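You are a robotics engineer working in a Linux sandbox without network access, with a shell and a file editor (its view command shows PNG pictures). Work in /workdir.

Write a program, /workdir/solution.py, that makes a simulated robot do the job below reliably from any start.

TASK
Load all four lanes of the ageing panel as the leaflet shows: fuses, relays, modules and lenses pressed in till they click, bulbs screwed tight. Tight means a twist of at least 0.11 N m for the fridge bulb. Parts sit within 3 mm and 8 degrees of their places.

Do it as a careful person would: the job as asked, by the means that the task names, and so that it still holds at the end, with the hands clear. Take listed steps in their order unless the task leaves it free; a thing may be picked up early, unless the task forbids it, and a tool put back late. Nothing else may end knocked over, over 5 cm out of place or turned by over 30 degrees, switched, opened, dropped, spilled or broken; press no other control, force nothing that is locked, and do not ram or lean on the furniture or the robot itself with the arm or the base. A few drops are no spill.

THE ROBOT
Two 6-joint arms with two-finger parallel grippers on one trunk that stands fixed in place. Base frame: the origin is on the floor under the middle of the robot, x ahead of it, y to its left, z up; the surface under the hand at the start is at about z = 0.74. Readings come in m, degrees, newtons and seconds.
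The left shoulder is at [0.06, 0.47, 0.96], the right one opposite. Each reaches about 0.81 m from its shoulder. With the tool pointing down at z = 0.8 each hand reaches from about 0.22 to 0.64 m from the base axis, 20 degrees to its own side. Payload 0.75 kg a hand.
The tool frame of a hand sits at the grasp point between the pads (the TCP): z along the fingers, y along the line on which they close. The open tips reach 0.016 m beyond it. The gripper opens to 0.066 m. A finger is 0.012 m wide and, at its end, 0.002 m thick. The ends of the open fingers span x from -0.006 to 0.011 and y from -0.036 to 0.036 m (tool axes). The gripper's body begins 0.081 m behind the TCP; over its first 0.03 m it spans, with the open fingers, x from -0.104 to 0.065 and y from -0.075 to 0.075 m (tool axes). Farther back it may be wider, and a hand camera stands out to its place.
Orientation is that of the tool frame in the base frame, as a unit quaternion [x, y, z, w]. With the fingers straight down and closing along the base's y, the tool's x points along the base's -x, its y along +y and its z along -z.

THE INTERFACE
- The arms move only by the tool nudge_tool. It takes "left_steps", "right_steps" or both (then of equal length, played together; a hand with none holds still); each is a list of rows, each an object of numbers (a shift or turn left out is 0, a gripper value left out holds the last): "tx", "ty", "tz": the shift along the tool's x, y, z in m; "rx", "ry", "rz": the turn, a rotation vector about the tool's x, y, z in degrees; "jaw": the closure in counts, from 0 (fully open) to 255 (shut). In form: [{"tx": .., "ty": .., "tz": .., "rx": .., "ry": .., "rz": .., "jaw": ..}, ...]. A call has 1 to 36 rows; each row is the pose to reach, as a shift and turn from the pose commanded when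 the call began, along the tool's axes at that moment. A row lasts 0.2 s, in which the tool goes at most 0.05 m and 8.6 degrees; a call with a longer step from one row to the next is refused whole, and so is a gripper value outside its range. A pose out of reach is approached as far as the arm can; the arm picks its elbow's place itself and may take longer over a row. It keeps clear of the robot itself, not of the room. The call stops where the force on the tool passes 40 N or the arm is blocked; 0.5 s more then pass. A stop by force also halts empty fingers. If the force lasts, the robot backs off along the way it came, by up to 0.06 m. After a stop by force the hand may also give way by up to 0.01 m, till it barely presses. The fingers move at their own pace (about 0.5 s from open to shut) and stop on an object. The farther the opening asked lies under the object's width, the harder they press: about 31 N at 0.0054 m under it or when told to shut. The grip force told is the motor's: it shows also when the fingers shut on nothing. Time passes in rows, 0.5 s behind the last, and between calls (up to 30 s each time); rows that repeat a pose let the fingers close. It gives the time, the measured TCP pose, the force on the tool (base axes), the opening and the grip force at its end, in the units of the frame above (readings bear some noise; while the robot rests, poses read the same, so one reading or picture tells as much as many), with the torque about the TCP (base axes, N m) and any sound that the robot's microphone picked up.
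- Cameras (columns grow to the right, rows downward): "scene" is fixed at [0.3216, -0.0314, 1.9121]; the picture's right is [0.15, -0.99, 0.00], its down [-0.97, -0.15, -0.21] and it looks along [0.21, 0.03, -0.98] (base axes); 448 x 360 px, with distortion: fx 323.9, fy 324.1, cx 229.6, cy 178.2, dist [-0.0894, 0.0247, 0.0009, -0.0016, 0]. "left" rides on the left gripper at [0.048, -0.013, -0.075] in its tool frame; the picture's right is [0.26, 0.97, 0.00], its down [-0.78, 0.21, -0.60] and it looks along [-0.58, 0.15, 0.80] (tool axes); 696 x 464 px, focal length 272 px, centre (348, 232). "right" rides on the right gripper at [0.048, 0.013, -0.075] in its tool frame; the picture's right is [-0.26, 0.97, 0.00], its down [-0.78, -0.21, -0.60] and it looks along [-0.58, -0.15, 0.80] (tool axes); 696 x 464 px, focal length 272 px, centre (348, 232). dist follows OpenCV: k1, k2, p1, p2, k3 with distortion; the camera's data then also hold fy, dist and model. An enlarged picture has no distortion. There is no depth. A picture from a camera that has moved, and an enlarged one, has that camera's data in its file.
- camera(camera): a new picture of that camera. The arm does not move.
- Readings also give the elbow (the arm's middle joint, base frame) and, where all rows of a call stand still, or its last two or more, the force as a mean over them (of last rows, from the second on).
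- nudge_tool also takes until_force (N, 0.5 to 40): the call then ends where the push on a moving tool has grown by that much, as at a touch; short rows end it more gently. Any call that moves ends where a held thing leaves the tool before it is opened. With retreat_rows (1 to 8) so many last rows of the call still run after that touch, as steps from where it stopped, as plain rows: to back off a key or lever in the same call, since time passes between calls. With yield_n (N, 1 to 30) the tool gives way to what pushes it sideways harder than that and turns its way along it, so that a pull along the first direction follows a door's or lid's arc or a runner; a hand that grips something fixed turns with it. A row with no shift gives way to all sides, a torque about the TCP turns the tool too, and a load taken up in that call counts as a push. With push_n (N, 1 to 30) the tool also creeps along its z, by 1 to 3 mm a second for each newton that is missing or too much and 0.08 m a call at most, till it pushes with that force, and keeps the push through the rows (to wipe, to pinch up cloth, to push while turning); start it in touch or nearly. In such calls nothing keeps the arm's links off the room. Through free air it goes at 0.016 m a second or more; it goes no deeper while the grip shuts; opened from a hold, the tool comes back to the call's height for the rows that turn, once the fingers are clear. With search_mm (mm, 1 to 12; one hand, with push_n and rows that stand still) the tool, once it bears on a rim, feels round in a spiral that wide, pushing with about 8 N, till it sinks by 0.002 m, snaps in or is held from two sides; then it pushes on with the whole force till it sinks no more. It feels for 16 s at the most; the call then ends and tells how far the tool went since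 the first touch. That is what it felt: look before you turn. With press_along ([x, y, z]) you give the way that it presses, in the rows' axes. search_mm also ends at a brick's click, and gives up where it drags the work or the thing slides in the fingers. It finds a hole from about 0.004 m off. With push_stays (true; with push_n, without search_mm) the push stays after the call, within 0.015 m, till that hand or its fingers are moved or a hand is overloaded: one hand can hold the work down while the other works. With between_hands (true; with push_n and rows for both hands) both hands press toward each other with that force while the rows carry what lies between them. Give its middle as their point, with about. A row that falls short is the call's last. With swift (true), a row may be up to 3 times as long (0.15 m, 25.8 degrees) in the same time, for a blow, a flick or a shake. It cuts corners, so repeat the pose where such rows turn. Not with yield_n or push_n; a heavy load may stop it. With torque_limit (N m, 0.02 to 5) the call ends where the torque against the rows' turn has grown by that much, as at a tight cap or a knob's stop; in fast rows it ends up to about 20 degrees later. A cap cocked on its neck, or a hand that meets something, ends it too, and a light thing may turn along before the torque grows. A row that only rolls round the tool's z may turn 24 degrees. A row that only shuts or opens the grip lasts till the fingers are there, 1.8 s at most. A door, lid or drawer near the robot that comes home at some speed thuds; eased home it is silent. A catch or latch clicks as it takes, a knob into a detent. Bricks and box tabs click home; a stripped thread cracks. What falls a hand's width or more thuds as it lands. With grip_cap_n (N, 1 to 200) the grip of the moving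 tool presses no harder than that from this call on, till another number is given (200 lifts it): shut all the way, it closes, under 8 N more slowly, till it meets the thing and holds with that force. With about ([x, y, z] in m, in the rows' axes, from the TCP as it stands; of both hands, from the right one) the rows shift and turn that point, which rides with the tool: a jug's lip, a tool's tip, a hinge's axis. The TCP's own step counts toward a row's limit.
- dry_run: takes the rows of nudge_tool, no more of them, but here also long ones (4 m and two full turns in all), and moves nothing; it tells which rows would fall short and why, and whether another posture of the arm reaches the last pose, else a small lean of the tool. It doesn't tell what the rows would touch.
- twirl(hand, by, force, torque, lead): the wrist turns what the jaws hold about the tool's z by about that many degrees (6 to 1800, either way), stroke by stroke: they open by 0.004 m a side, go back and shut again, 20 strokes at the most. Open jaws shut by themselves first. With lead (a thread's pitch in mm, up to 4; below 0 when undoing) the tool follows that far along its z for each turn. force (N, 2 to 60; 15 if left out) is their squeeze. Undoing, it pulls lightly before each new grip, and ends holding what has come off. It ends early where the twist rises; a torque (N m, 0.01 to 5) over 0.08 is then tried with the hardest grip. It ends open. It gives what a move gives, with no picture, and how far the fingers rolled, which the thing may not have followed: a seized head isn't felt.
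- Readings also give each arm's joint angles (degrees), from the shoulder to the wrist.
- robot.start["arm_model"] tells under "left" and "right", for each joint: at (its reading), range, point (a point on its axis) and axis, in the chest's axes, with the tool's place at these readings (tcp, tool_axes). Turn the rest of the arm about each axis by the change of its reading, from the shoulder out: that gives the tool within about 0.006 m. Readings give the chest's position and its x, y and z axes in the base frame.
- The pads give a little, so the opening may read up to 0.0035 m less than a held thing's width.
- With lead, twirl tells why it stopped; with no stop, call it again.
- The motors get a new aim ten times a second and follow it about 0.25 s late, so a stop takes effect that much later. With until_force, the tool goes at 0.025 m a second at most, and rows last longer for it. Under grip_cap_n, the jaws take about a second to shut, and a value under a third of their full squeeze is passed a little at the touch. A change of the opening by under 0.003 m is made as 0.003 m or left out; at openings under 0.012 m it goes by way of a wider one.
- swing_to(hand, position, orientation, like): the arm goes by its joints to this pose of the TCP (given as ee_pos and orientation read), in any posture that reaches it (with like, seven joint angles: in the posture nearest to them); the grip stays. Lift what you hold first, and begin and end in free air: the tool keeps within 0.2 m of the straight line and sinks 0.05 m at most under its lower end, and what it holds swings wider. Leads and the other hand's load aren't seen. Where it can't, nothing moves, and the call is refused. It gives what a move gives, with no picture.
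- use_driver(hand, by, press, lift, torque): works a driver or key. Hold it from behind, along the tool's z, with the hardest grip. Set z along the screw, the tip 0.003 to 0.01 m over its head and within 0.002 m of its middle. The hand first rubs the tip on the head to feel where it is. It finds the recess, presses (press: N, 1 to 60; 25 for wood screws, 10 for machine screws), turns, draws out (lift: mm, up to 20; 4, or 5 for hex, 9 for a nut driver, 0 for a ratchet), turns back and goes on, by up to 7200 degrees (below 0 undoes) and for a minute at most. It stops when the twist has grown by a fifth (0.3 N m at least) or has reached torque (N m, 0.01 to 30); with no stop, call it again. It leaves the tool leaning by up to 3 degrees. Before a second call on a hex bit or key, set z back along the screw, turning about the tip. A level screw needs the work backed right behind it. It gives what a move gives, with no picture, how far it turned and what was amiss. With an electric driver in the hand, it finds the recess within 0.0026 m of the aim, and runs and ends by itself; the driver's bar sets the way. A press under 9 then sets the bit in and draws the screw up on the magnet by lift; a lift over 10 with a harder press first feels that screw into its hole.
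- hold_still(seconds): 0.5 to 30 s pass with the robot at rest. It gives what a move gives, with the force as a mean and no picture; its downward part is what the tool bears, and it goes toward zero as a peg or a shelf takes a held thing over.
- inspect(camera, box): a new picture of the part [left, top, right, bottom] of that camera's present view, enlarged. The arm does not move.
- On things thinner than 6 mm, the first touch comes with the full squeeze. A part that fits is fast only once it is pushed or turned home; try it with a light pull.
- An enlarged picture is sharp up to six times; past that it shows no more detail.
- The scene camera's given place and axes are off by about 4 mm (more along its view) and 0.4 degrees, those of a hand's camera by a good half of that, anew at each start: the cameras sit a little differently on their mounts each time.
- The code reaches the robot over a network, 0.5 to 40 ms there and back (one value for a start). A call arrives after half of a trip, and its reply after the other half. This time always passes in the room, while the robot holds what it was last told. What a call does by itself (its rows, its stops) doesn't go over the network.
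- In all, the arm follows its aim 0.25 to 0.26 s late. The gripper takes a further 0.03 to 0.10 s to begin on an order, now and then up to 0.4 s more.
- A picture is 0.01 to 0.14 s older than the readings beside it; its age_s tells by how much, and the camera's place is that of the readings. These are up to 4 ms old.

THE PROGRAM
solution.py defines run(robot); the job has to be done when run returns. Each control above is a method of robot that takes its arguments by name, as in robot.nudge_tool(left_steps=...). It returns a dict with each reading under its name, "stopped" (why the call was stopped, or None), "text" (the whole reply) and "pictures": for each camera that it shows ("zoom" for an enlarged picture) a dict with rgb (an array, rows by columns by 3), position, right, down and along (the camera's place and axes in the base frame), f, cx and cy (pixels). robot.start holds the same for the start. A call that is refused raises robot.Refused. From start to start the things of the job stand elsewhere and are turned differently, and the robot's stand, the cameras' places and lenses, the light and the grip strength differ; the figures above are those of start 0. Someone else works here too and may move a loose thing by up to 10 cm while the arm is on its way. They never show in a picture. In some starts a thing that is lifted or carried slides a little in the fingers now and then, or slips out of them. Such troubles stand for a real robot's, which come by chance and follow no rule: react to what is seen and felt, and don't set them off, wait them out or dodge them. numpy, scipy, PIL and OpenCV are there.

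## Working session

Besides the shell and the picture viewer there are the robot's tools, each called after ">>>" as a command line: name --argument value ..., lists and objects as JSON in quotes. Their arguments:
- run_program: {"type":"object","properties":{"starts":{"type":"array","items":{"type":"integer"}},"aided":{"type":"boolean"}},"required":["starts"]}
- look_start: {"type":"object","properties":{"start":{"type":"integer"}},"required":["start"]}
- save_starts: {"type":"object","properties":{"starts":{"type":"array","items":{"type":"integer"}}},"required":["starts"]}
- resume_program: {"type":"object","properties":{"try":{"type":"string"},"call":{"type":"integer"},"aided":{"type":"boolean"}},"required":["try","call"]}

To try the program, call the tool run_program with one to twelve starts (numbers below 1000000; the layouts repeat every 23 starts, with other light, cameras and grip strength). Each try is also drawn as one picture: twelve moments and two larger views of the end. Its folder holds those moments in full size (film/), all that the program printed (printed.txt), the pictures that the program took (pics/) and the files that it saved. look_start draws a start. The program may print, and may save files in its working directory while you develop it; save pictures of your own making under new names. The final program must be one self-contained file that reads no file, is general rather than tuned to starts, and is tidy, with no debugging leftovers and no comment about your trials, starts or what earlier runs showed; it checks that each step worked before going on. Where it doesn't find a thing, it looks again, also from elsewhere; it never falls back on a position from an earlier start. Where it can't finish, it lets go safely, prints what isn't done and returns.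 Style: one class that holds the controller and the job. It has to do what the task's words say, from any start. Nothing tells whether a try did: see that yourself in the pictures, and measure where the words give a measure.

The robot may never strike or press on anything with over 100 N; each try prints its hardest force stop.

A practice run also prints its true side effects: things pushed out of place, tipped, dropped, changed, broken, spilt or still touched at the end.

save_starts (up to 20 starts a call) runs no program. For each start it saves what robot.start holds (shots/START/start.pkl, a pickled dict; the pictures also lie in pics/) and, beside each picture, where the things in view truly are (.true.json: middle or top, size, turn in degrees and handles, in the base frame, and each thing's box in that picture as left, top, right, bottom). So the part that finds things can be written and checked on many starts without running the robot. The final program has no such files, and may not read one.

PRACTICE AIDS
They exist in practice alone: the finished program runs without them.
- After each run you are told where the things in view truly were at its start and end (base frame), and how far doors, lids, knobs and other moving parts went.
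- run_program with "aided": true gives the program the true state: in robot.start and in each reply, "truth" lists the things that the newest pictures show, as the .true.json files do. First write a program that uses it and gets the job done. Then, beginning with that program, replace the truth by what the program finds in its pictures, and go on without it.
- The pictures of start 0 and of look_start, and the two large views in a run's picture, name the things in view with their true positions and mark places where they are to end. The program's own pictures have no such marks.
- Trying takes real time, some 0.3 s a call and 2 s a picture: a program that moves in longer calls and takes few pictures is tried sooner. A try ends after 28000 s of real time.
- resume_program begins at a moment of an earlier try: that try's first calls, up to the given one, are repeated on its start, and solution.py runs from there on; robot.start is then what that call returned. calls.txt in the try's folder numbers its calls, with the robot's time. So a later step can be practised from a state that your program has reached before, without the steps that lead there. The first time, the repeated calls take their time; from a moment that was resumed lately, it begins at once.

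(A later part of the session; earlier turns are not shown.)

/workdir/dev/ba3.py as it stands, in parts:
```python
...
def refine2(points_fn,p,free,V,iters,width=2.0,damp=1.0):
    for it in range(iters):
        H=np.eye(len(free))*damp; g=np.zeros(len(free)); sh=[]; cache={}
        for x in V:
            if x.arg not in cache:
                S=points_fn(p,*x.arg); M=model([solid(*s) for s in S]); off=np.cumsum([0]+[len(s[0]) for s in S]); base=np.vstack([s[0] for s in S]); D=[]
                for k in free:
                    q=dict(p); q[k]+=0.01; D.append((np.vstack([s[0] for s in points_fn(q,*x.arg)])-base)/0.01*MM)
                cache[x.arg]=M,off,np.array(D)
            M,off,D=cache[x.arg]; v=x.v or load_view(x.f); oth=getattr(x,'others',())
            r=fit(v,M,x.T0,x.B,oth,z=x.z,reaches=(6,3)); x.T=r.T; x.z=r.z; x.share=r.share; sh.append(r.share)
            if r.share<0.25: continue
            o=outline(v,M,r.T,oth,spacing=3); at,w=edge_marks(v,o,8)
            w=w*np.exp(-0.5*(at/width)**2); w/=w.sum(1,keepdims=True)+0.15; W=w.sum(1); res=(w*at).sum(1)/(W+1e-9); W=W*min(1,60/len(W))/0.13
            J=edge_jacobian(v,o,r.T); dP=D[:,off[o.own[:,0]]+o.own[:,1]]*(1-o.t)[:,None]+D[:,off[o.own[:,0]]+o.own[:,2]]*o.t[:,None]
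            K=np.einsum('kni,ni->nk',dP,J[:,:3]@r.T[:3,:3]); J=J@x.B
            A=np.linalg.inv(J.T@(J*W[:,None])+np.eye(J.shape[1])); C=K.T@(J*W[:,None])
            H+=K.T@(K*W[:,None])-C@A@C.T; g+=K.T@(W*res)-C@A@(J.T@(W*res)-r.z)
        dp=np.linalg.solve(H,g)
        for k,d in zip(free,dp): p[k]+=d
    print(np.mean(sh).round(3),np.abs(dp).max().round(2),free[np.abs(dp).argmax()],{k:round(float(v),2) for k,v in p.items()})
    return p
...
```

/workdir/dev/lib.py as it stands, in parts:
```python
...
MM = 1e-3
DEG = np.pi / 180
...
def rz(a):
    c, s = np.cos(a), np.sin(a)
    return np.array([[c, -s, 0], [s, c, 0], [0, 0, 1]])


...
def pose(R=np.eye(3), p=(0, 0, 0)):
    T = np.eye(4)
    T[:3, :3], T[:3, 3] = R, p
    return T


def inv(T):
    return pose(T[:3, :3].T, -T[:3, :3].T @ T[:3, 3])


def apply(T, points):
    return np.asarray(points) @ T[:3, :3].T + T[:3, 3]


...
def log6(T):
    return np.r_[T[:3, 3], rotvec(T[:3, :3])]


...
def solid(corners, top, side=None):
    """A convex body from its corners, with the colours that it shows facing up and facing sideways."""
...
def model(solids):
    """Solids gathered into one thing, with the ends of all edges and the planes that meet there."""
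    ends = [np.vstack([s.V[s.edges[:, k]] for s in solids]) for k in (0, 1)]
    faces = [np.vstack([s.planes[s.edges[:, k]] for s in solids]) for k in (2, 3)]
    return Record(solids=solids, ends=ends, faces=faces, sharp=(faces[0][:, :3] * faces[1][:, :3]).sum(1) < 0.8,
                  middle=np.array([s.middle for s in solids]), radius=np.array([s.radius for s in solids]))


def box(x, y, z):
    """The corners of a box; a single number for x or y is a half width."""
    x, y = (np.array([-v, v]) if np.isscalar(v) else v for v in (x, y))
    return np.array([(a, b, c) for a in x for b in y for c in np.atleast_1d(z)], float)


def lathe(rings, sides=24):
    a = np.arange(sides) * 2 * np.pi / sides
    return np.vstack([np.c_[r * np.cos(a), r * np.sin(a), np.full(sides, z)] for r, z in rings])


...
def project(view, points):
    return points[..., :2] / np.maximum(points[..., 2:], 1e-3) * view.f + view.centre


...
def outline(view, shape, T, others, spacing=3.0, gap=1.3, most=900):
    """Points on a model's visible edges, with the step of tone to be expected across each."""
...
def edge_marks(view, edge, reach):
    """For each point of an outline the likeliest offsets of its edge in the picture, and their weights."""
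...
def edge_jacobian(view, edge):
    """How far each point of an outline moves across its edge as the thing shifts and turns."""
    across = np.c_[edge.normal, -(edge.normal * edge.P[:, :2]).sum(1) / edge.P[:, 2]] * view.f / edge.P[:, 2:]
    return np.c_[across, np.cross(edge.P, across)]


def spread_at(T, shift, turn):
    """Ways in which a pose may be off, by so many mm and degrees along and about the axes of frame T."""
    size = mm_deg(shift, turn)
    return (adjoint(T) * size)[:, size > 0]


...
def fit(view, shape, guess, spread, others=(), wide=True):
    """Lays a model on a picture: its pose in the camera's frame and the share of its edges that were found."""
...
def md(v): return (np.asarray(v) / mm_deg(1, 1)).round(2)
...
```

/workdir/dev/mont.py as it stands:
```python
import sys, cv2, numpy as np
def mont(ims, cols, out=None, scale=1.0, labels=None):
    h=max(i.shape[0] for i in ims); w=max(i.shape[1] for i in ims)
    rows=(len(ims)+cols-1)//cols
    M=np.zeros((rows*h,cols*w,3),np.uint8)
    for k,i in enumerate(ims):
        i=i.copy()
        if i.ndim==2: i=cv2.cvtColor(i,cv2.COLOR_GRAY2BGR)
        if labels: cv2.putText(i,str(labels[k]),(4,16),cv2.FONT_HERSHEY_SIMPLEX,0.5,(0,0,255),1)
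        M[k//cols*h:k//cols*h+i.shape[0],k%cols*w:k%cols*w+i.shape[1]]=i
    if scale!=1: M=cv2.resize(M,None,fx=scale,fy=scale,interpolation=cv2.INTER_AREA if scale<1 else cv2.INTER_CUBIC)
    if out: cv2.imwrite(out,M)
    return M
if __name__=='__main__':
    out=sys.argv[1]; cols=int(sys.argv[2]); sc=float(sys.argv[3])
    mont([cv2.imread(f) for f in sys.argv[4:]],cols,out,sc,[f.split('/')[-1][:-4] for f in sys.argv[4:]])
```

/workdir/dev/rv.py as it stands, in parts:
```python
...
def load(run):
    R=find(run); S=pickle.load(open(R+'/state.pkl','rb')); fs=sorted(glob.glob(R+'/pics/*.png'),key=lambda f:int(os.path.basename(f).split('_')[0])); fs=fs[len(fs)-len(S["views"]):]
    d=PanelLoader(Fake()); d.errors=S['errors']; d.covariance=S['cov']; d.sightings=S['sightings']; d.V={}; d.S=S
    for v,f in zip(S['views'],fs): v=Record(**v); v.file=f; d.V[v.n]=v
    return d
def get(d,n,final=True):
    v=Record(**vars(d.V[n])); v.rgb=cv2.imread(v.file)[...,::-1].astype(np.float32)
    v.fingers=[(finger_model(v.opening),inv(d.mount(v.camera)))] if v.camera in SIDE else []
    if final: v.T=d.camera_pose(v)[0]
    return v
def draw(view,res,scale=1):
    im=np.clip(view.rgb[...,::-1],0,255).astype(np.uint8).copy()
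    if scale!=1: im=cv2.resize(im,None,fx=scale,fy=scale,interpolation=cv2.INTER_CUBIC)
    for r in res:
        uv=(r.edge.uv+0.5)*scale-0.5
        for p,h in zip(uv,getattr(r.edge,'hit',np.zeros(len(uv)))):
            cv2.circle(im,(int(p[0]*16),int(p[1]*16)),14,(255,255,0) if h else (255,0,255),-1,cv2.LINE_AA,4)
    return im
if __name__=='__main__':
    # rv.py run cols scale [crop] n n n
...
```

>>> run_program --starts '[0]'

```text
start 0: the program ran to its end; ended at 98 s after 93 calls; force stops 0; side effects: none; picture: runs/020_start0/film.png
truly, at the start (base frame, m): banded fuse middle [0.544, 0.303, 0.753], turned 12.0 degrees; banded fuse middle [0.556, 0.247, 0.753], turned 12.0 degrees; banded fuse middle [0.567, 0.192, 0.753], turned 12.0 degrees; banded fuse middle [0.579, 0.133, 0.753], turned 12.0 degrees; blue relay middle [0.349, 0.263, 0.758], turned -117.0 degrees; black relay middle [0.361, 0.069, 0.758], turned -86.0 degrees; black relay middle [0.352, 0.02, 0.758], turned -123.0 degrees; blue relay middle [0.471, 0.199, 0.758], turned -109.0 degrees; chip module middle [0.446, -0.334, 0.746], turned -121.0 degrees; chip module middle [0.511, -0.371, 0.746], turned -100.0 degrees; chip module middle [0.393, -0.405, 0.746], turned -88.0 degrees; chip module middle [0.421, -0.515, 0.746], turned -80.0 degrees; clear lens middle [0.584, -0.338, 0.751], turned -86.0 degrees; orange lens middle [0.683, -0.37, 0.751], turned -106.0 degrees; clear lens middle [0.587, -0.444, 0.751], turned -91.0 degrees; orange lens middle [0.662, -0.528, 0.751], turned -76.0 degrees
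truly, at the end (base frame, m): banded fuse middle [0.544, 0.303, 0.753], turned 12.0 degrees; banded fuse middle [0.556, 0.247, 0.753], turned 12.0 degrees; banded fuse middle [0.567, 0.192, 0.753], turned 12.0 degrees; banded fuse middle [0.579, 0.133, 0.753], turned 12.0 degrees; blue relay middle [0.349, 0.263, 0.758], turned -117.0 degrees; black relay middle [0.361, 0.069, 0.758], turned -86.0 degrees; black relay middle [0.352, 0.02, 0.758], turned -123.0 degrees; blue relay middle [0.471, 0.199, 0.758], turned -109.0 degrees; chip module middle [0.446, -0.334, 0.746], turned -121.0 degrees; chip module middle [0.511, -0.371, 0.746], turned -100.0 degrees; chip module middle [0.393, -0.405, 0.746], turned -88.0 degrees; chip module middle [0.421, -0.515, 0.746], turned -80.0 degrees; clear lens middle [0.59, -0.339, 0.751], turned -91.0 degrees; orange lens middle [0.683, -0.37, 0.751], turned -106.0 degrees; clear lens middle [0.587, -0.444, 0.751], turned -91.0 degrees; orange lens middle [0.682, -0.527, 0.751], turned -86.0 degrees
```

```bash
cd /workdir/dev && python3 -c "
from rv import *
d=load('last')
print([(n,v.tag) for n,v in d.V.items()])
ims=[cv2.imread(v.file) for v in d.V.values() if v.tag=='bulb']; mont(ims[:6],2,'/workdir/v/a.png',1.1)"
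```

```text
[(3, ''), (5, ''), (7, ''), (9, ''), (11, ''), (14, ''), (16, ''), (18, ''), (20, ''), (22, ''), (24, ''), (26, 'scene'), (27, 'scene'), (28, 'scene'), (29, 'scene'), (31, 'bulb'), (32, 'bulb'), (34, 'bulb'), (35, 'bulb'), (37, 'bulb'), (38, 'bulb'), (40, 'bulb'), (41, 'bulb'), (43, 'bulb'), (44, 'bulb'), (46, 'bulb'), (47, 'bulb'), (49, 'fuse'), (50, 'fuse'), (52, 'fuse'), (53, 'fuse'), (55, 'fuse'), (56, 'fuse'), (58, 'relay'), (60, 'relay'), (62, 'relay'), (64, 'relay'), (66, 'relay'), (68, 'relay'), (71, 'module'), (73, 'module'), (75, 'module'), (77, 'module'), (79, 'module'), (81, 'module'), (83, 'lens'), (85, 'lens'), (87, 'lens'), (89, 'lens'), (91, 'lens'), (93, 'lens')]
```

View /workdir/v/a.png

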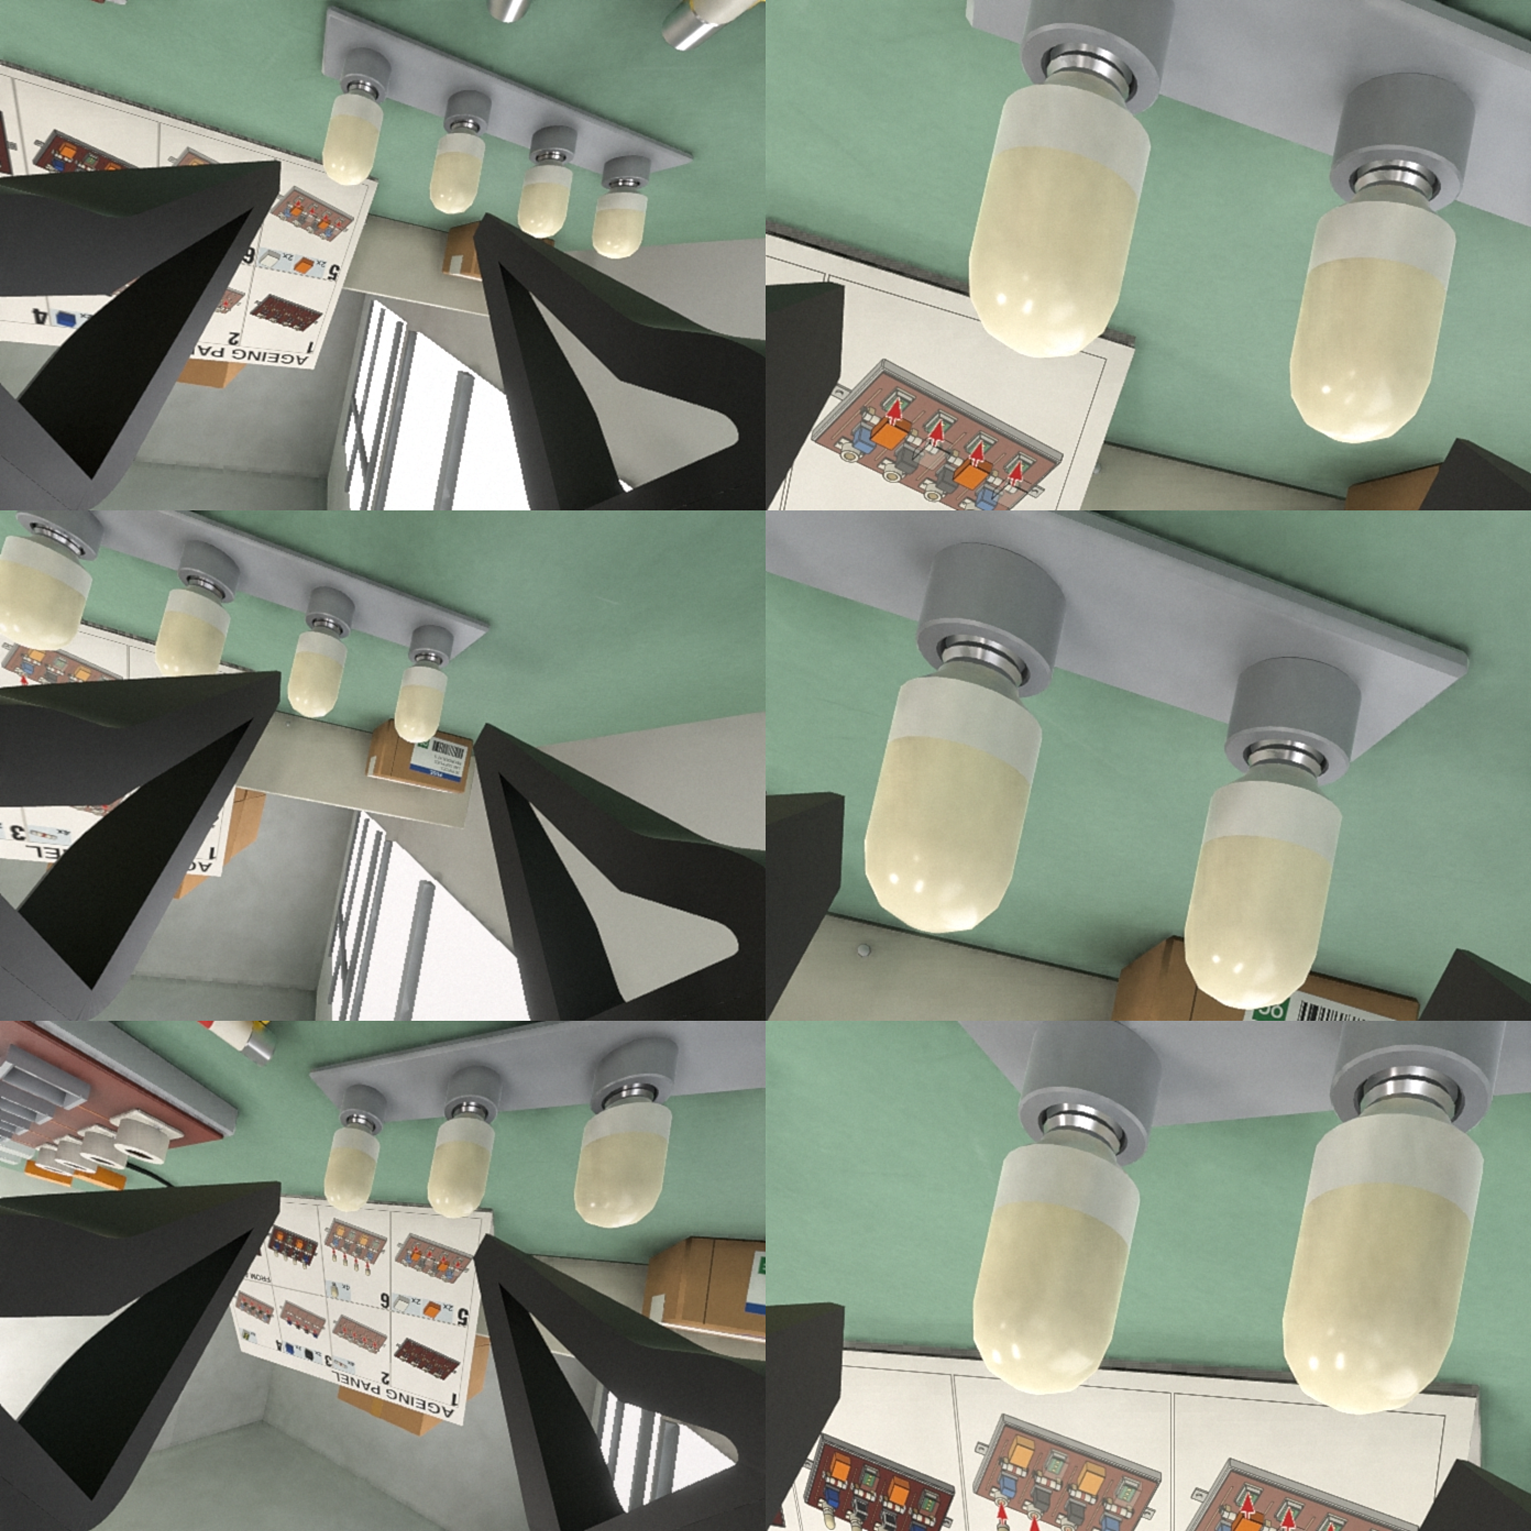

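```bash
cd /workdir/dev && python3 -c "
from rv import *
d=load('last')
ims=[cv2.imread(d.V[n].file) for n in (49,50,53,56)]; mont(ims,2,'/workdir/v/b.png',1.0)
ims=[cv2.imread(d.V[n].file)[20:260,208:488] for n in (58,60,62,64,66,68,71,73,75,77,79,81,83,85,87,89,91,93)]; mont(ims,6,'/workdir/v/a.png',1.15)"
```

```text
(no output)
```

View /workdir/v/a.png

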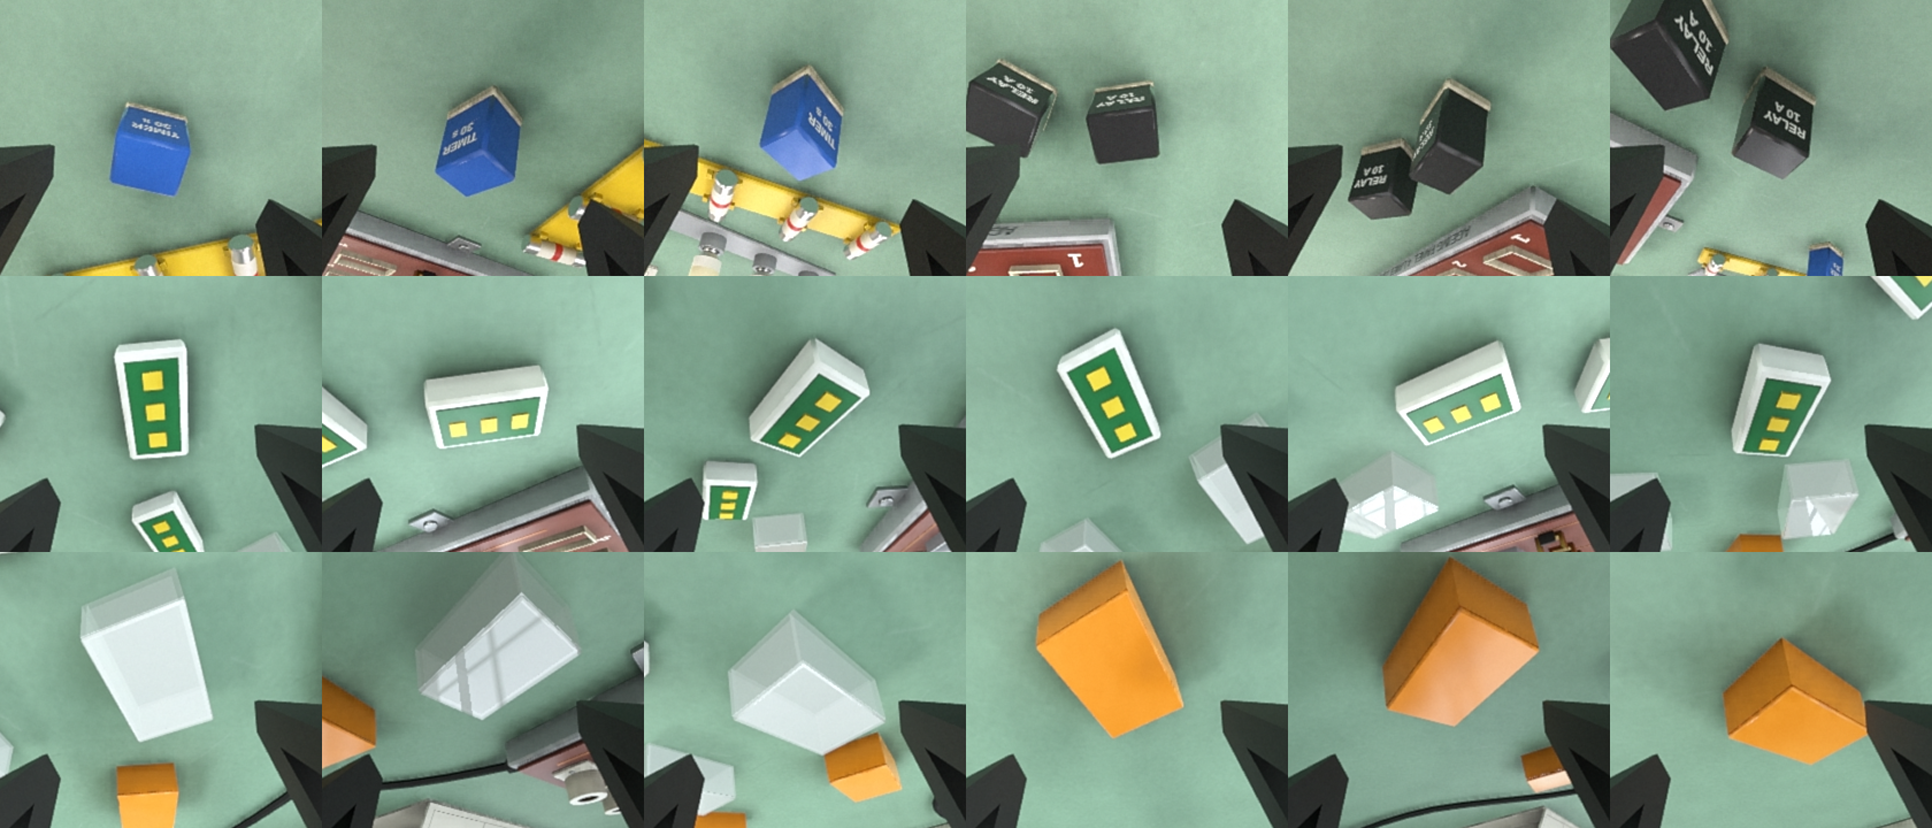

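View /workdir/v/b.png

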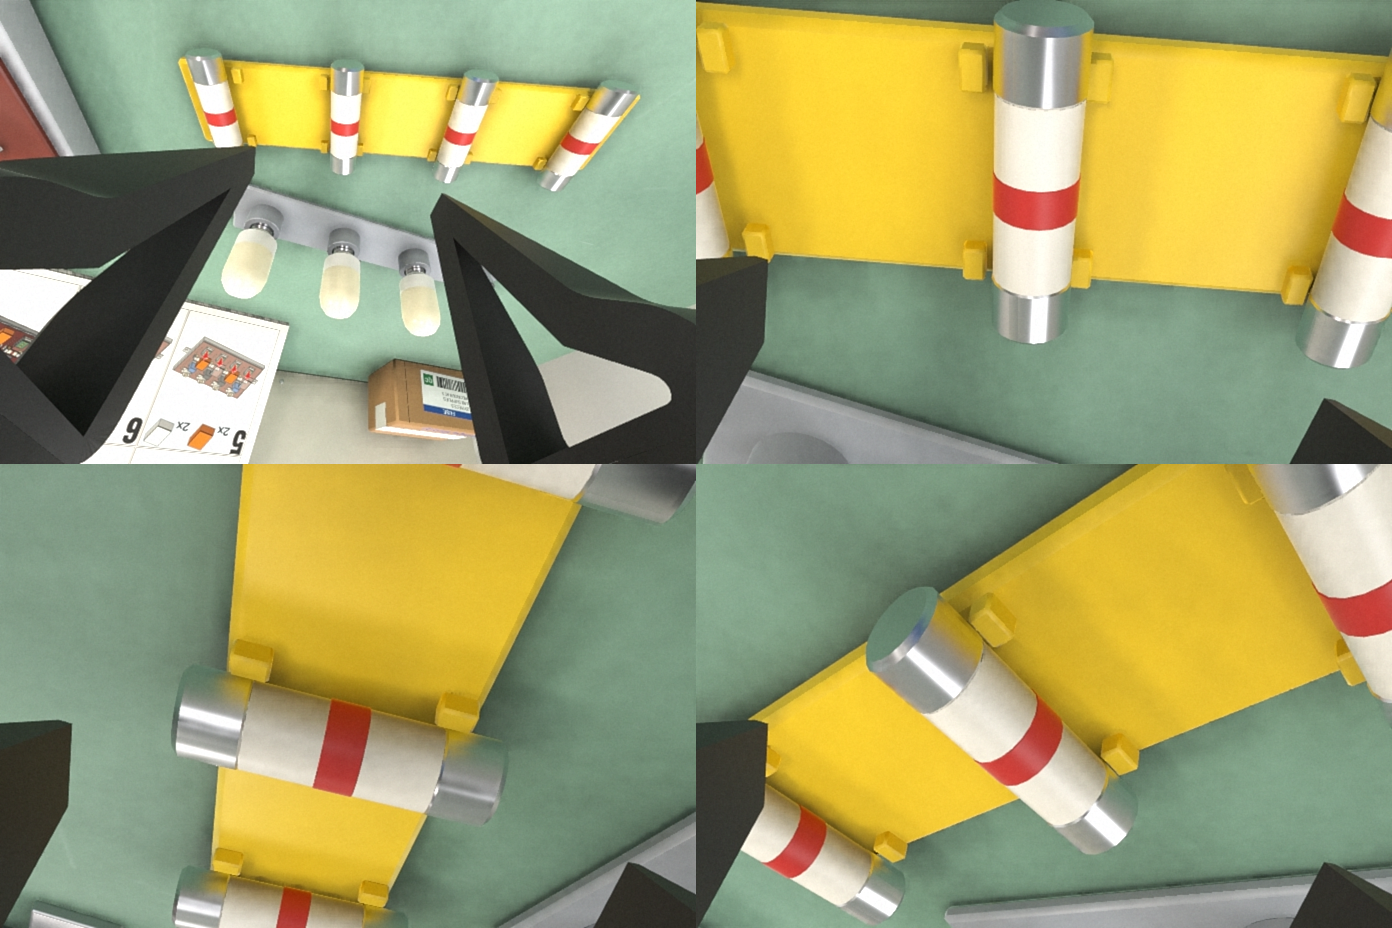

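```bash
cd /workdir/dev && cat > parts1.py <<'EOF'
from rv import *
def along_x(c): return c[:,[2,0,1]]
def fuse_pts(p):
    cap=along_x(lathe([(p['rc'],p['c0']),(p['rc'],p['L']-p['b']),(p['rc']-p['b'],p['L'])]))
    return [(along_x(lathe([(p['r'],-p['c0']),(p['r'],p['c0'])])),(248,244,232),(205,198,180)),
            (along_x(lathe([(p['r']+0.06,-p['w']),(p['r']+0.06,p['w'])])),(215,50,50),(175,35,30)),
            (cap,(165,165,168),(120,125,120)),(cap*[-1,1,1],(165,165,168),(120,125,120))]
def relay_pts(p,top=(45,85,205),side=(28,58,150)):
    x,y,b=p['x'],p['y'],p['b']
    return [(box(p['fx'],p['fy'],(0,p['fh'])),(215,205,185),(175,165,145)),
            (np.vstack([box(x,y-b,(p['fh'],p['h']-b)),box(x-b,y,(p['fh'],p['h']-b)),box(x-b,y-b,p['h'])]),top,side)]
def module_pts(p):
    x,y,b=p['x'],p['y'],p['b']
    return [(np.vstack([box(x,y-b,(b,p['h']-b)),box(x-b,y,(b,p['h']-b)),box(x-b,y-b,(0,p['h']))]),(248,248,246),(195,200,192)),
            (box(p['gx'],p['gy'],(p['h']-1,p['h']+0.15)),(30,115,60),(30,115,60))]+[(box(p['c'],p['c'],(p['h'],p['ch']))+[k*p['s'],0,0],(250,220,65),(230,200,55)) for k in (-1,0,1)]
def lens_pts(p,top=(245,150,40),side=(185,105,20)):
    return [(box(p['x'],p['y'],(0,p['h'])),top,side)]
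def bulb_pts(p):
    r=p['r']; R=p['dome']
    dome=[(r*np.cos(a),p['h']-R+R*np.sin(a)) for a in np.radians([0,20,40,60,78])]
    return [(lathe([(r,p['z3'])]+dome),(242,236,208),(205,197,155)),
            (lathe([(p['rn'],p['z1']),(p['rc'],p['z2']),(p['rc'],p['z3'])]),(225,225,218),(200,200,188)),
            (lathe([(4,0),(6.8,4),(6.8,p['z1'])]),(140,140,140),(120,120,122))]
def bulb_rack(p): return bulb_pts(p)+[(lathe([(p['ro'],0),(p['ro'],p['hc'])]),(160,160,168),(118,124,126)),(lathe([(p['ri'],p['hc']-1),(p['ri'],p['hc']+0.05)]),(60,60,60),(60,60,60))]
def refine(fn,p,free,obs,iters=4,width=1.5):
    """obs: Record(v,T(world),B(world->spread fn),others)"""
    for it in range(iters):
        S=fn(p); sol=[solid(*s) for s in S]; M=model(sol); D=[]
        for k in free:
            q=dict(p); q[k]+=0.01; V2=[np.array(s[0])*MM for s in fn(q)]
            D.append([np.vstack([(v2-s.V)[s.edges[:,e]] for v2,s in zip(V2,sol)])/0.01 for e in (0,1)])
        D=np.array(D); H=np.eye(len(free))*1.0; g=np.zeros(len(free)); sh=[]
        for x in obs:
            v=x.v; G=inv(v.T)@x.T; B=spread_at(G,*x.sp); oth=[(m,inv(v.T)@T) for m,T in x.others]+v.fingers
            r=fit(v,M,G,B,oth,wide=it==0 and not hasattr(x,'r')); x.r=r; sh.append(r.share)
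            if r.share<0.25: continue
            x.fit=v.T@r.T; z=np.linalg.lstsq(B,log6(r.T@inv(G)),rcond=None)[0]
            o=outline(v,M,r.T,oth); at,w=edge_marks(v,o,8)
            w=w*np.exp(-0.5*(at/width)**2); w/=w.sum(1,keepdims=True)+0.15; W=w.sum(1); res=(w*at).sum(1)/(W+1e-9); W=W*min(1,60/len(W))/0.13
            P=apply(inv(r.T),o.P); A,Bb=M.ends; e=Bb-A; t=np.clip(((P[:,None]-A)*e).sum(2)/(e*e).sum(1),0,1); k=np.linalg.norm(A+t[...,None]*e-P[:,None],axis=2).argmin(1); t=t[np.arange(len(k)),k]
            dP=D[:,0][:,k]*(1-t)[:,None]+D[:,1][:,k]*t[:,None]
            J=edge_jacobian(v,o); K=np.einsum('kni,ni->nk',dP,J[:,:3]@r.T[:3,:3]); J=J@B
            Ai=np.linalg.inv(J.T@(J*W[:,None])+np.eye(J.shape[1])); C=K.T@(J*W[:,None])
            H+=K.T@(K*W[:,None])-C@Ai@C.T; g+=K.T@(W*res)-C@Ai@(J.T@(W*res)-z)
        dp=np.linalg.solve(H,g)
        for k,dd in zip(free,dp): p[k]+=dd
    print(np.round(sh,2),np.abs(dp).max().round(2),{k:round(float(v),2) for k,v in p.items()})
def crop(x,s=2,half=110):
    im=draw(x.v,[x.r],s); c=(project(x.v,x.r.T[:3,3]+x.r.T[:3,2]*getattr(x,'up',0.01))*s).astype(int); h=int(half*s); im=cv2.copyMakeBorder(im,h,h,h,h,cv2.BORDER_CONSTANT); c=np.clip(c,0,x.v.size*s)
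    return cv2.resize(im[c[1]:c[1]+2*h,c[0]:c[0]+2*h],(380,380),interpolation=cv2.INTER_AREA)
if __name__=='__main__':
    d=load(20); ims=[]
    def O(ns,p,yaw,sp=((2,2,0.3),(0,0,2)),others=()): return [Record(v=get(d,n),T=pose(rz(yaw*DEG),p),sp=sp,others=others) for n in ns]
    def rep(obs,half=70):
        for x in obs: print('   ',x.v.n,md(log6(inv(x.T)@x.fit)) if hasattr(x,'fit') else None)
        ims.extend(crop(x,half=half) for x in obs[:3])
    obs=O((58,60,62),(0.471,0.199,0.74),-19); p=dict(x=10.8,y=13.8,b=0.9,h=36,fx=11,fy=14,fh=3.3)
    for w in (3,1.5): refine(relay_pts,p,list(p),obs,3,w)
    rep(obs)
    obs=O((64,66,68),(0.361,0.069,0.74),4); refine(lambda p:relay_pts(p,(58,55,60),(25,28,26)),p,list(p),obs,3)
    obs=O((71,73,75),(0.446,-0.334,0.74),-31)+O((77,79,81),(0.511,-0.371,0.74),-10); p=dict(x=22,y=13,b=0.9,h=12,gx=19,gy=9.3,c=3.3,ch=13,s=12.5)
    for w in (3,1.5): refine(module_pts,p,list(p),obs,3,w)
    rep(obs)
    obs=O((89,91),(0.662,-0.528,0.74),14); p=dict(x=27,y=18,h=23)
    for w in (3,1.5): refine(lens_pts,p,list(p),obs,3,w)
    rep(obs,90)
    obs=O((83,85),(0.584,-0.338,0.74),4); refine(lambda p:lens_pts(p,(205,218,218),(165,185,178)),p,list(p),obs,3); rep(obs[:1],90)
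    T=pose(rz(12*DEG),(0.567,0.192,0.753)); rack=[(model([solid(box(19,100,(-13,-7)),(250,212,50),(200,165,30))]),T)]
    obs=O((49,52,55,50,53,56),(0.567,0.192,0.753),12,((2,2,1),(0,0,2)),rack); p=dict(r=6.8,rc=7,c0=15,L=25.5,b=1,w=3.3)
    for w in (3,1.5): refine(fuse_pts,p,list(p),obs,3,w)
    rep(obs[2:],200)
    T=pose(p=(0.667,0.33,0.745)); rack=[(model([solid(box(19,(-200,25),(-5,0)),(165,165,175),(120,124,128))]),pose(rz(-5*DEG),T[:3,3]))]
    obs=O((34,35,40,41,46,47),T[:3,3],0,((2,2,0.5),(0.5,0.5,0)),rack); p=dict(r=12.5,rc=12.5,dome=12.5,h=62,z3=33,z2=25,z1=19,rn=7,ro=11.5,ri=8,hc=14)
    for w in (4,3,1.5): refine(bulb_rack,p,list(p),obs,3,w)
    for x in obs: x.up=0.03
    rep(obs[1::2],180)
    mont(ims,5,'/workdir/v/a.png')
EOF
OMP_NUM_THREADS=1 python3 parts1.py
```

```text
[0.8  0.9  0.85] 0.24 {'x': 10.45, 'y': 13.7, 'b': 0.22, 'h': 35.81, 'fx': 10.56, 'fy': 13.69, 'fh': 6.11}
[0.78 0.92 0.8 ] 0.09 {'x': 10.52, 'y': 13.73, 'b': 0.03, 'h': 35.23, 'fx': 10.62, 'fy': 13.62, 'fh': 5.93}
    58 [-0.55 -2.69  0.62  0.    0.    0.23]
    60 [ 0.46 -3.4  -0.41  0.   -0.    0.55]
    62 [ 0.1  -1.78 -0.33  0.    0.   -0.61]
[0.86 0.74 0.76] 0.05 {'x': 10.32, 'y': 13.56, 'b': 0.09, 'h': 35.17, 'fx': 10.67, 'fy': 13.54, 'fh': 5.65}
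[0.99 0.97 0.98 0.97 1.   0.96] 0.03 {'x': 21.93, 'y': 13.07, 'b': 0.95, 'h': 12.91, 'gx': 18.91, 'gy': 10.01, 'c': 3.3, 'ch': 14.78, 's': 11.91}
[0.99 0.97 0.98 0.97 1.   0.98] 0.01 {'x': 22.0, 'y': 13.06, 'b': 1.01, 'h': 13.03, 'gx': 18.9, 'gy': 10.0, 'c': 3.32, 'ch': 14.84, 's': 11.89}
    71 [-2.39 -3.2   0.13 -0.   -0.    0.38]
    73 [-1.67 -3.71 -0.01 -0.    0.    0.32]
    75 [-2.04 -1.81  0.59 -0.   -0.    0.28]
    77 [-4.21 -1.85 -0.1   0.    0.    0.12]
    79 [-3.65 -2.66 -0.41 -0.   -0.   -0.2 ]
    81 [-4.39 -1.45 -0.57 -0.   -0.   -0.05]
[0.43 0.96] 0.02 {'x': 26.38, 'y': 17.66, 'h': 22.56}
[0.43 0.97] 0.0 {'x': 26.52, 'y': 17.81, 'h': 22.62}
    89 [ 2.21 -0.94  0.27  0.    0.   -0.56]
    91 [-6.06 -3.49 -0.37  0.    0.   -0.52]
[0.81 0.78] 0.49 {'x': 26.16, 'y': 18.18, 'h': 21.53}
    83 [-2.51 -1.67 -0.87 -0.   -0.   -0.52]
[0.71 0.63 0.64 0.26 0.19 0.45] 0.54 {'r': 6.81, 'rc': 6.61, 'c0': 15.34, 'L': 26.78, 'b': 1.5, 'w': 3.17}
[0.71 0.64 0.66 0.24 0.2  0.57] 0.26 {'r': 6.86, 'rc': 6.79, 'c0': 15.28, 'L': 26.7, 'b': 1.77, 'w': 3.14}
    55 [-0.53 -2.98 -0.09 -0.    0.   -0.03]
    50 [-1.02 -2.81  0.03 -0.   -0.   -1.77]
    53 [-0.93 -2.09  1.53  0.    0.   -0.31]
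    56 [-1.11 -2.59  0.7   0.    0.   -0.38]
[0.76 0.71 0.78 0.08 0.84 0.84] 0.15 {'r': 12.71, 'rc': 12.72, 'dome': 13.25, 'h': 63.74, 'z3': 34.71, 'z2': 24.47, 'z1': 17.77, 'rn': 5.69, 'ro': 12.13, 'ri': 7.89, 'hc': 14.06}
[0.76 0.75 0.76 0.08 0.85 0.86] 0.15 {'r': 12.71, 'rc': 12.71, 'dome': 13.12, 'h': 63.61, 'z3': 34.72, 'z2': 24.53, 'z1': 17.34, 'rn': 5.5, 'ro': 12.11, 'ri': 7.94, 'hc': 13.98}
[0.78 0.78 0.73 0.06 0.8  0.86] 0.11 {'r': 12.72, 'rc': 12.74, 'dome': 12.93, 'h': 63.34, 'z3': 34.58, 'z2': 24.4, 'z1': 17.41, 'rn': 5.93, 'ro': 12.08, 'ri': 8.14, 'hc': 13.62}
    35 [ 2.58 -2.76  0.39  0.16 -0.78  0.  ]
    41 [-0.84 -3.35  1.67 -0.18  0.19 -0.  ]
    47 [ 0.62 -3.04 -0.29  0.24 -0.23 -0.  ]
```

View /workdir/v/a.png

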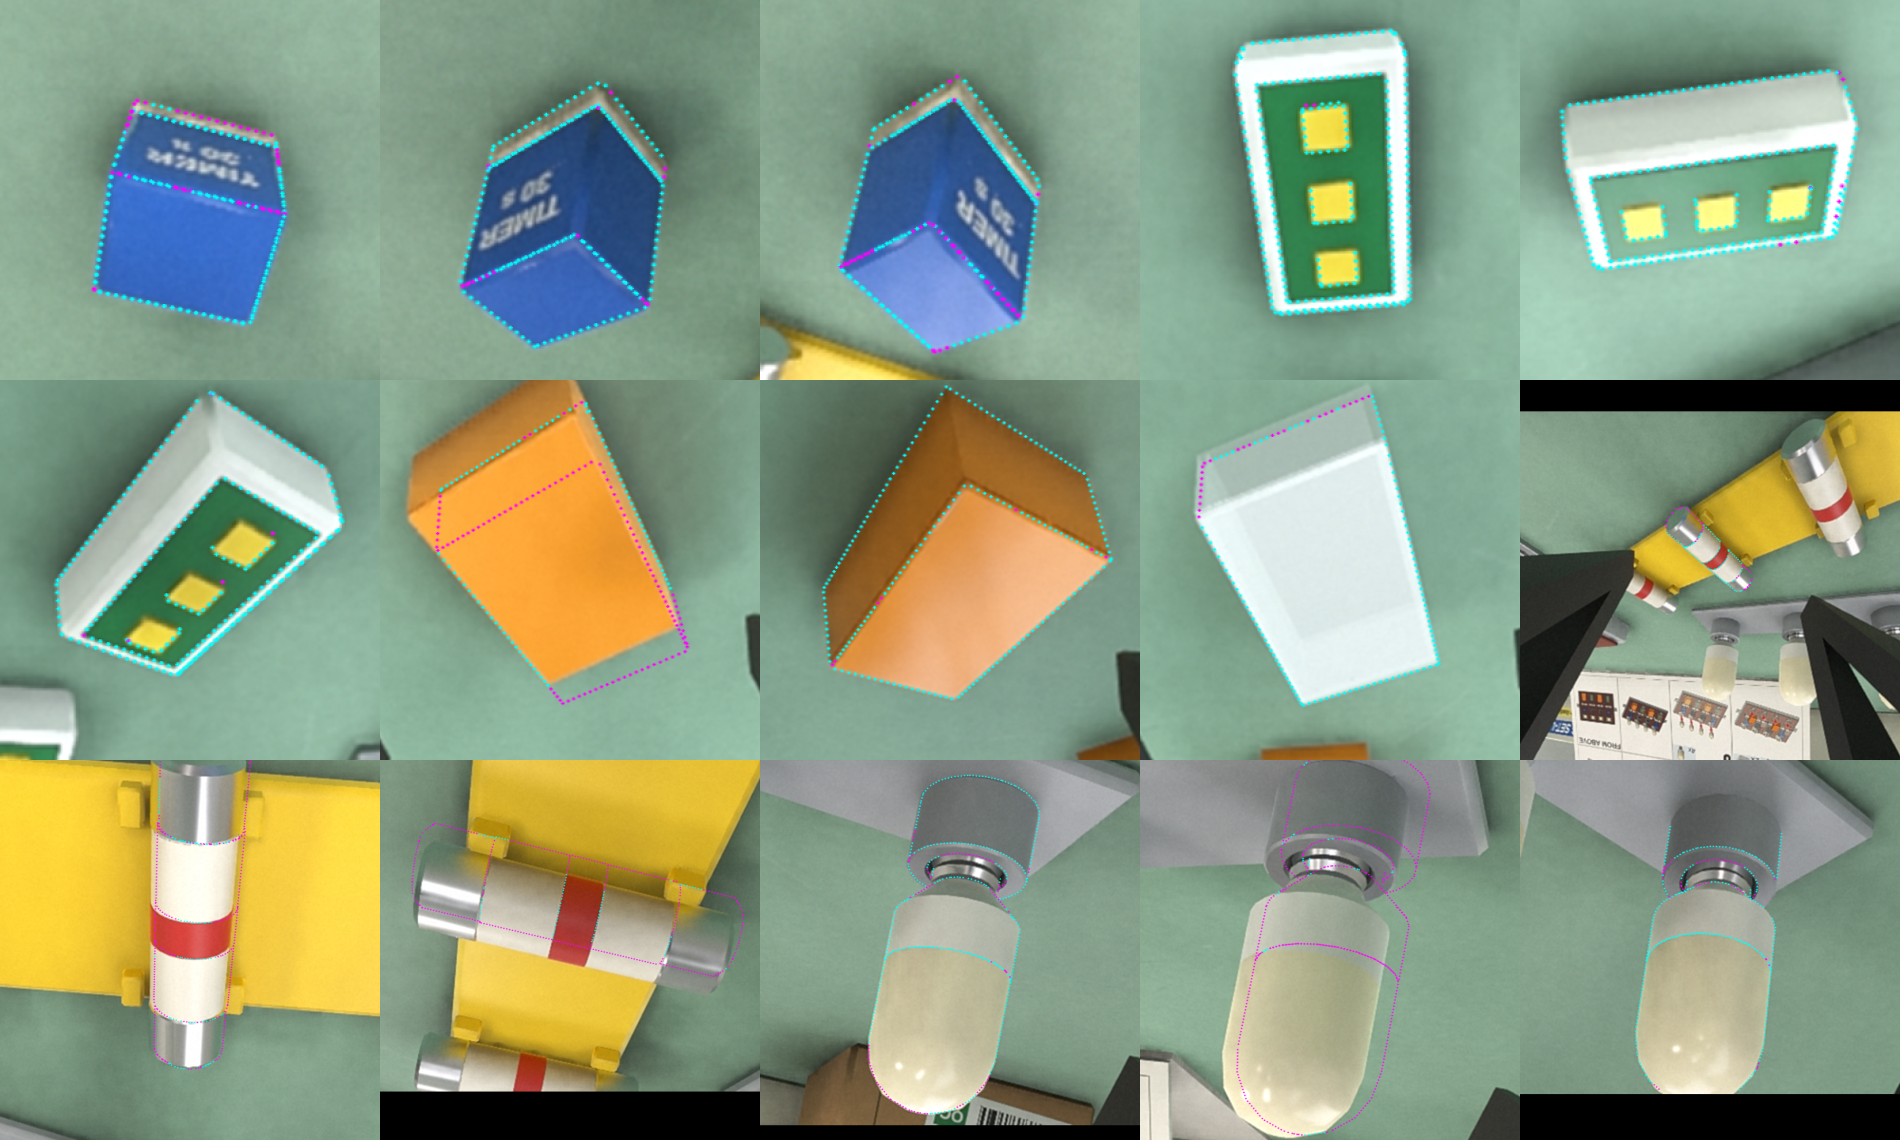

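```bash
cd /workdir && ls runs/005_start1/pics runs/008_start5/pics | head -40; sed -n '/def run/,$p' runs/005_start1/solution.py | head -30; python3 - <<'EOF'
import pickle,numpy as np
np.set_printoptions(precision=2,suppress=True)
for i in range(40):
    p=pickle.load(open(f'shots/{i}/start.pkl','rb'))['pictures']['scene']
    if i%3==0 or i in(10,32,34,37,14,38): print(i,np.array(p['position']),np.array(p['right']),np.array(p['along']),round(p['f']),p['rgb'].shape)
EOF
```

```text
runs/005_start1/pics:
000_left.json
000_left.png
000_right.json
000_right.png
000_scene.json
000_scene.png
002_scene.json
002_scene.png
003_zoom.json
003_zoom.png
004_zoom.json
004_zoom.png
005_zoom.json
005_zoom.png

runs/008_start5/pics:
000_left.json
000_left.png
000_right.json
000_right.png
000_scene.json
000_scene.png
003_zoom.json
003_zoom.png
004_zoom.json
004_zoom.png
005_zoom.json
005_zoom.png
006_zoom.json
006_zoom.png
010_right.json
010_right.png
015_right.json
015_right.png
019_right.json
019_right.png
021_right.json
021_right.png
026_right.json
def run(robot):
    p=robot.start['pictures']['scene']
    rows=[dict(ty=0.025*k, tx=0.003*k) for k in range(1,11)]
    rowsr=[dict(ty=-0.025*k, tx=0.0*k) for k in range(1,11)]
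    robot.nudge_tool(left_steps=rows,right_steps=rowsr)
    robot.camera(camera='scene')
    for P,h in (([0.86,-0.08,0.85],0.27),([0.54,-0.09,0.76],0.22),([0.6,0.22,0.76],0.2)):
        u,v=proj(p,P); d=np.linalg.norm(np.array(P)-p['position']); w=h/d*p['f']
        robot.inspect(camera='scene',box=[int(max(0,u-w)),int(max(0,v-w*.8)),int(min(448,u+w)),int(min(360,v+w*.8))])
0 [ 0.32 -0.03  1.91] [ 0.15 -0.99  0.  ] [ 0.21  0.03 -0.98] 324 (360, 448, 3)
3 [0.15 0.06 2.18] [-0.29 -0.96  0.  ] [ 0.2  -0.06 -0.98] 444 (360, 448, 3)
6 [ 0.3  -0.3   1.86] [ 0.88 -0.47  0.  ] [ 0.13  0.24 -0.96] 320 (360, 448, 3)
9 [ 0.12 -0.28  2.2 ] [ 0.47 -0.88  0.  ] [ 0.27  0.14 -0.95] 444 (360, 448, 3)
10 [ 0.2  -0.87  1.42] [ 0.92 -0.39  0.  ] [ 0.3   0.73 -0.62] 336 (360, 448, 3)
12 [ 0.33 -0.13  1.84] [ 0.41 -0.91  0.  ] [ 0.14  0.06 -0.99] 308 (360, 448, 3)
14 [0.27 0.34 2.14] [-0.8  -0.59  0.  ] [ 0.17 -0.23 -0.96] 427 (360, 448, 3)
15 [ 0.38 -0.35  1.83] [ 0.97 -0.23  0.  ] [ 0.07  0.29 -0.96] 282 (360, 448, 3)
18 [ 0.27 -0.34  1.86] [ 0.93 -0.36  0.  ] [ 0.11  0.28 -0.95] 283 (360, 448, 3)
21 [ 0.31 -0.26  1.85] [ 0.75 -0.67  0.  ] [ 0.17  0.19 -0.97] 325 (360, 448, 3)
24 [ 0.13 -0.28  1.81] [ 0.59 -0.8   0.  ] [ 0.3   0.22 -0.93] 360 (360, 448, 3)
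27 [ 0.2  -0.15  1.89] [ 0.18 -0.98  0.  ] [ 0.24  0.04 -0.97] 404 (360, 448, 3)
30 [ 0.36 -0.23  1.86] [ 0.91 -0.42  0.  ] [ 0.09  0.19 -0.98] 303 (360, 448, 3)
32 [ 0.42 -1.07  1.84] [ 1.   -0.08  0.  ] [ 0.05  0.68 -0.73] 419 (360, 448, 3)
33 [ 0.28 -0.38  1.82] [ 0.87 -0.49  0.  ] [ 0.17  0.3  -0.94] 294 (360, 448, 3)
34 [0.45 0.5  1.77] [-1.   -0.02  0.  ] [ 0.01 -0.48 -0.88] 348 (360, 448, 3)
36 [ 0.16 -0.33  1.83] [ 0.76 -0.65  0.  ] [ 0.25  0.3  -0.92] 328 (360, 448, 3)
37 [ 0.06 -0.8   1.46] [ 0.8  -0.61  0.  ] [ 0.47  0.62 -0.62] 375 (360, 448, 3)
38 [ 0.25 -0.55  2.12] [ 0.93 -0.38  0.  ] [ 0.14  0.35 -0.92] 402 (360, 448, 3)
39 [0.39 0.22 1.85] [-0.86 -0.51  0.  ] [ 0.11 -0.18 -0.98] 302 (360, 448, 3)
```

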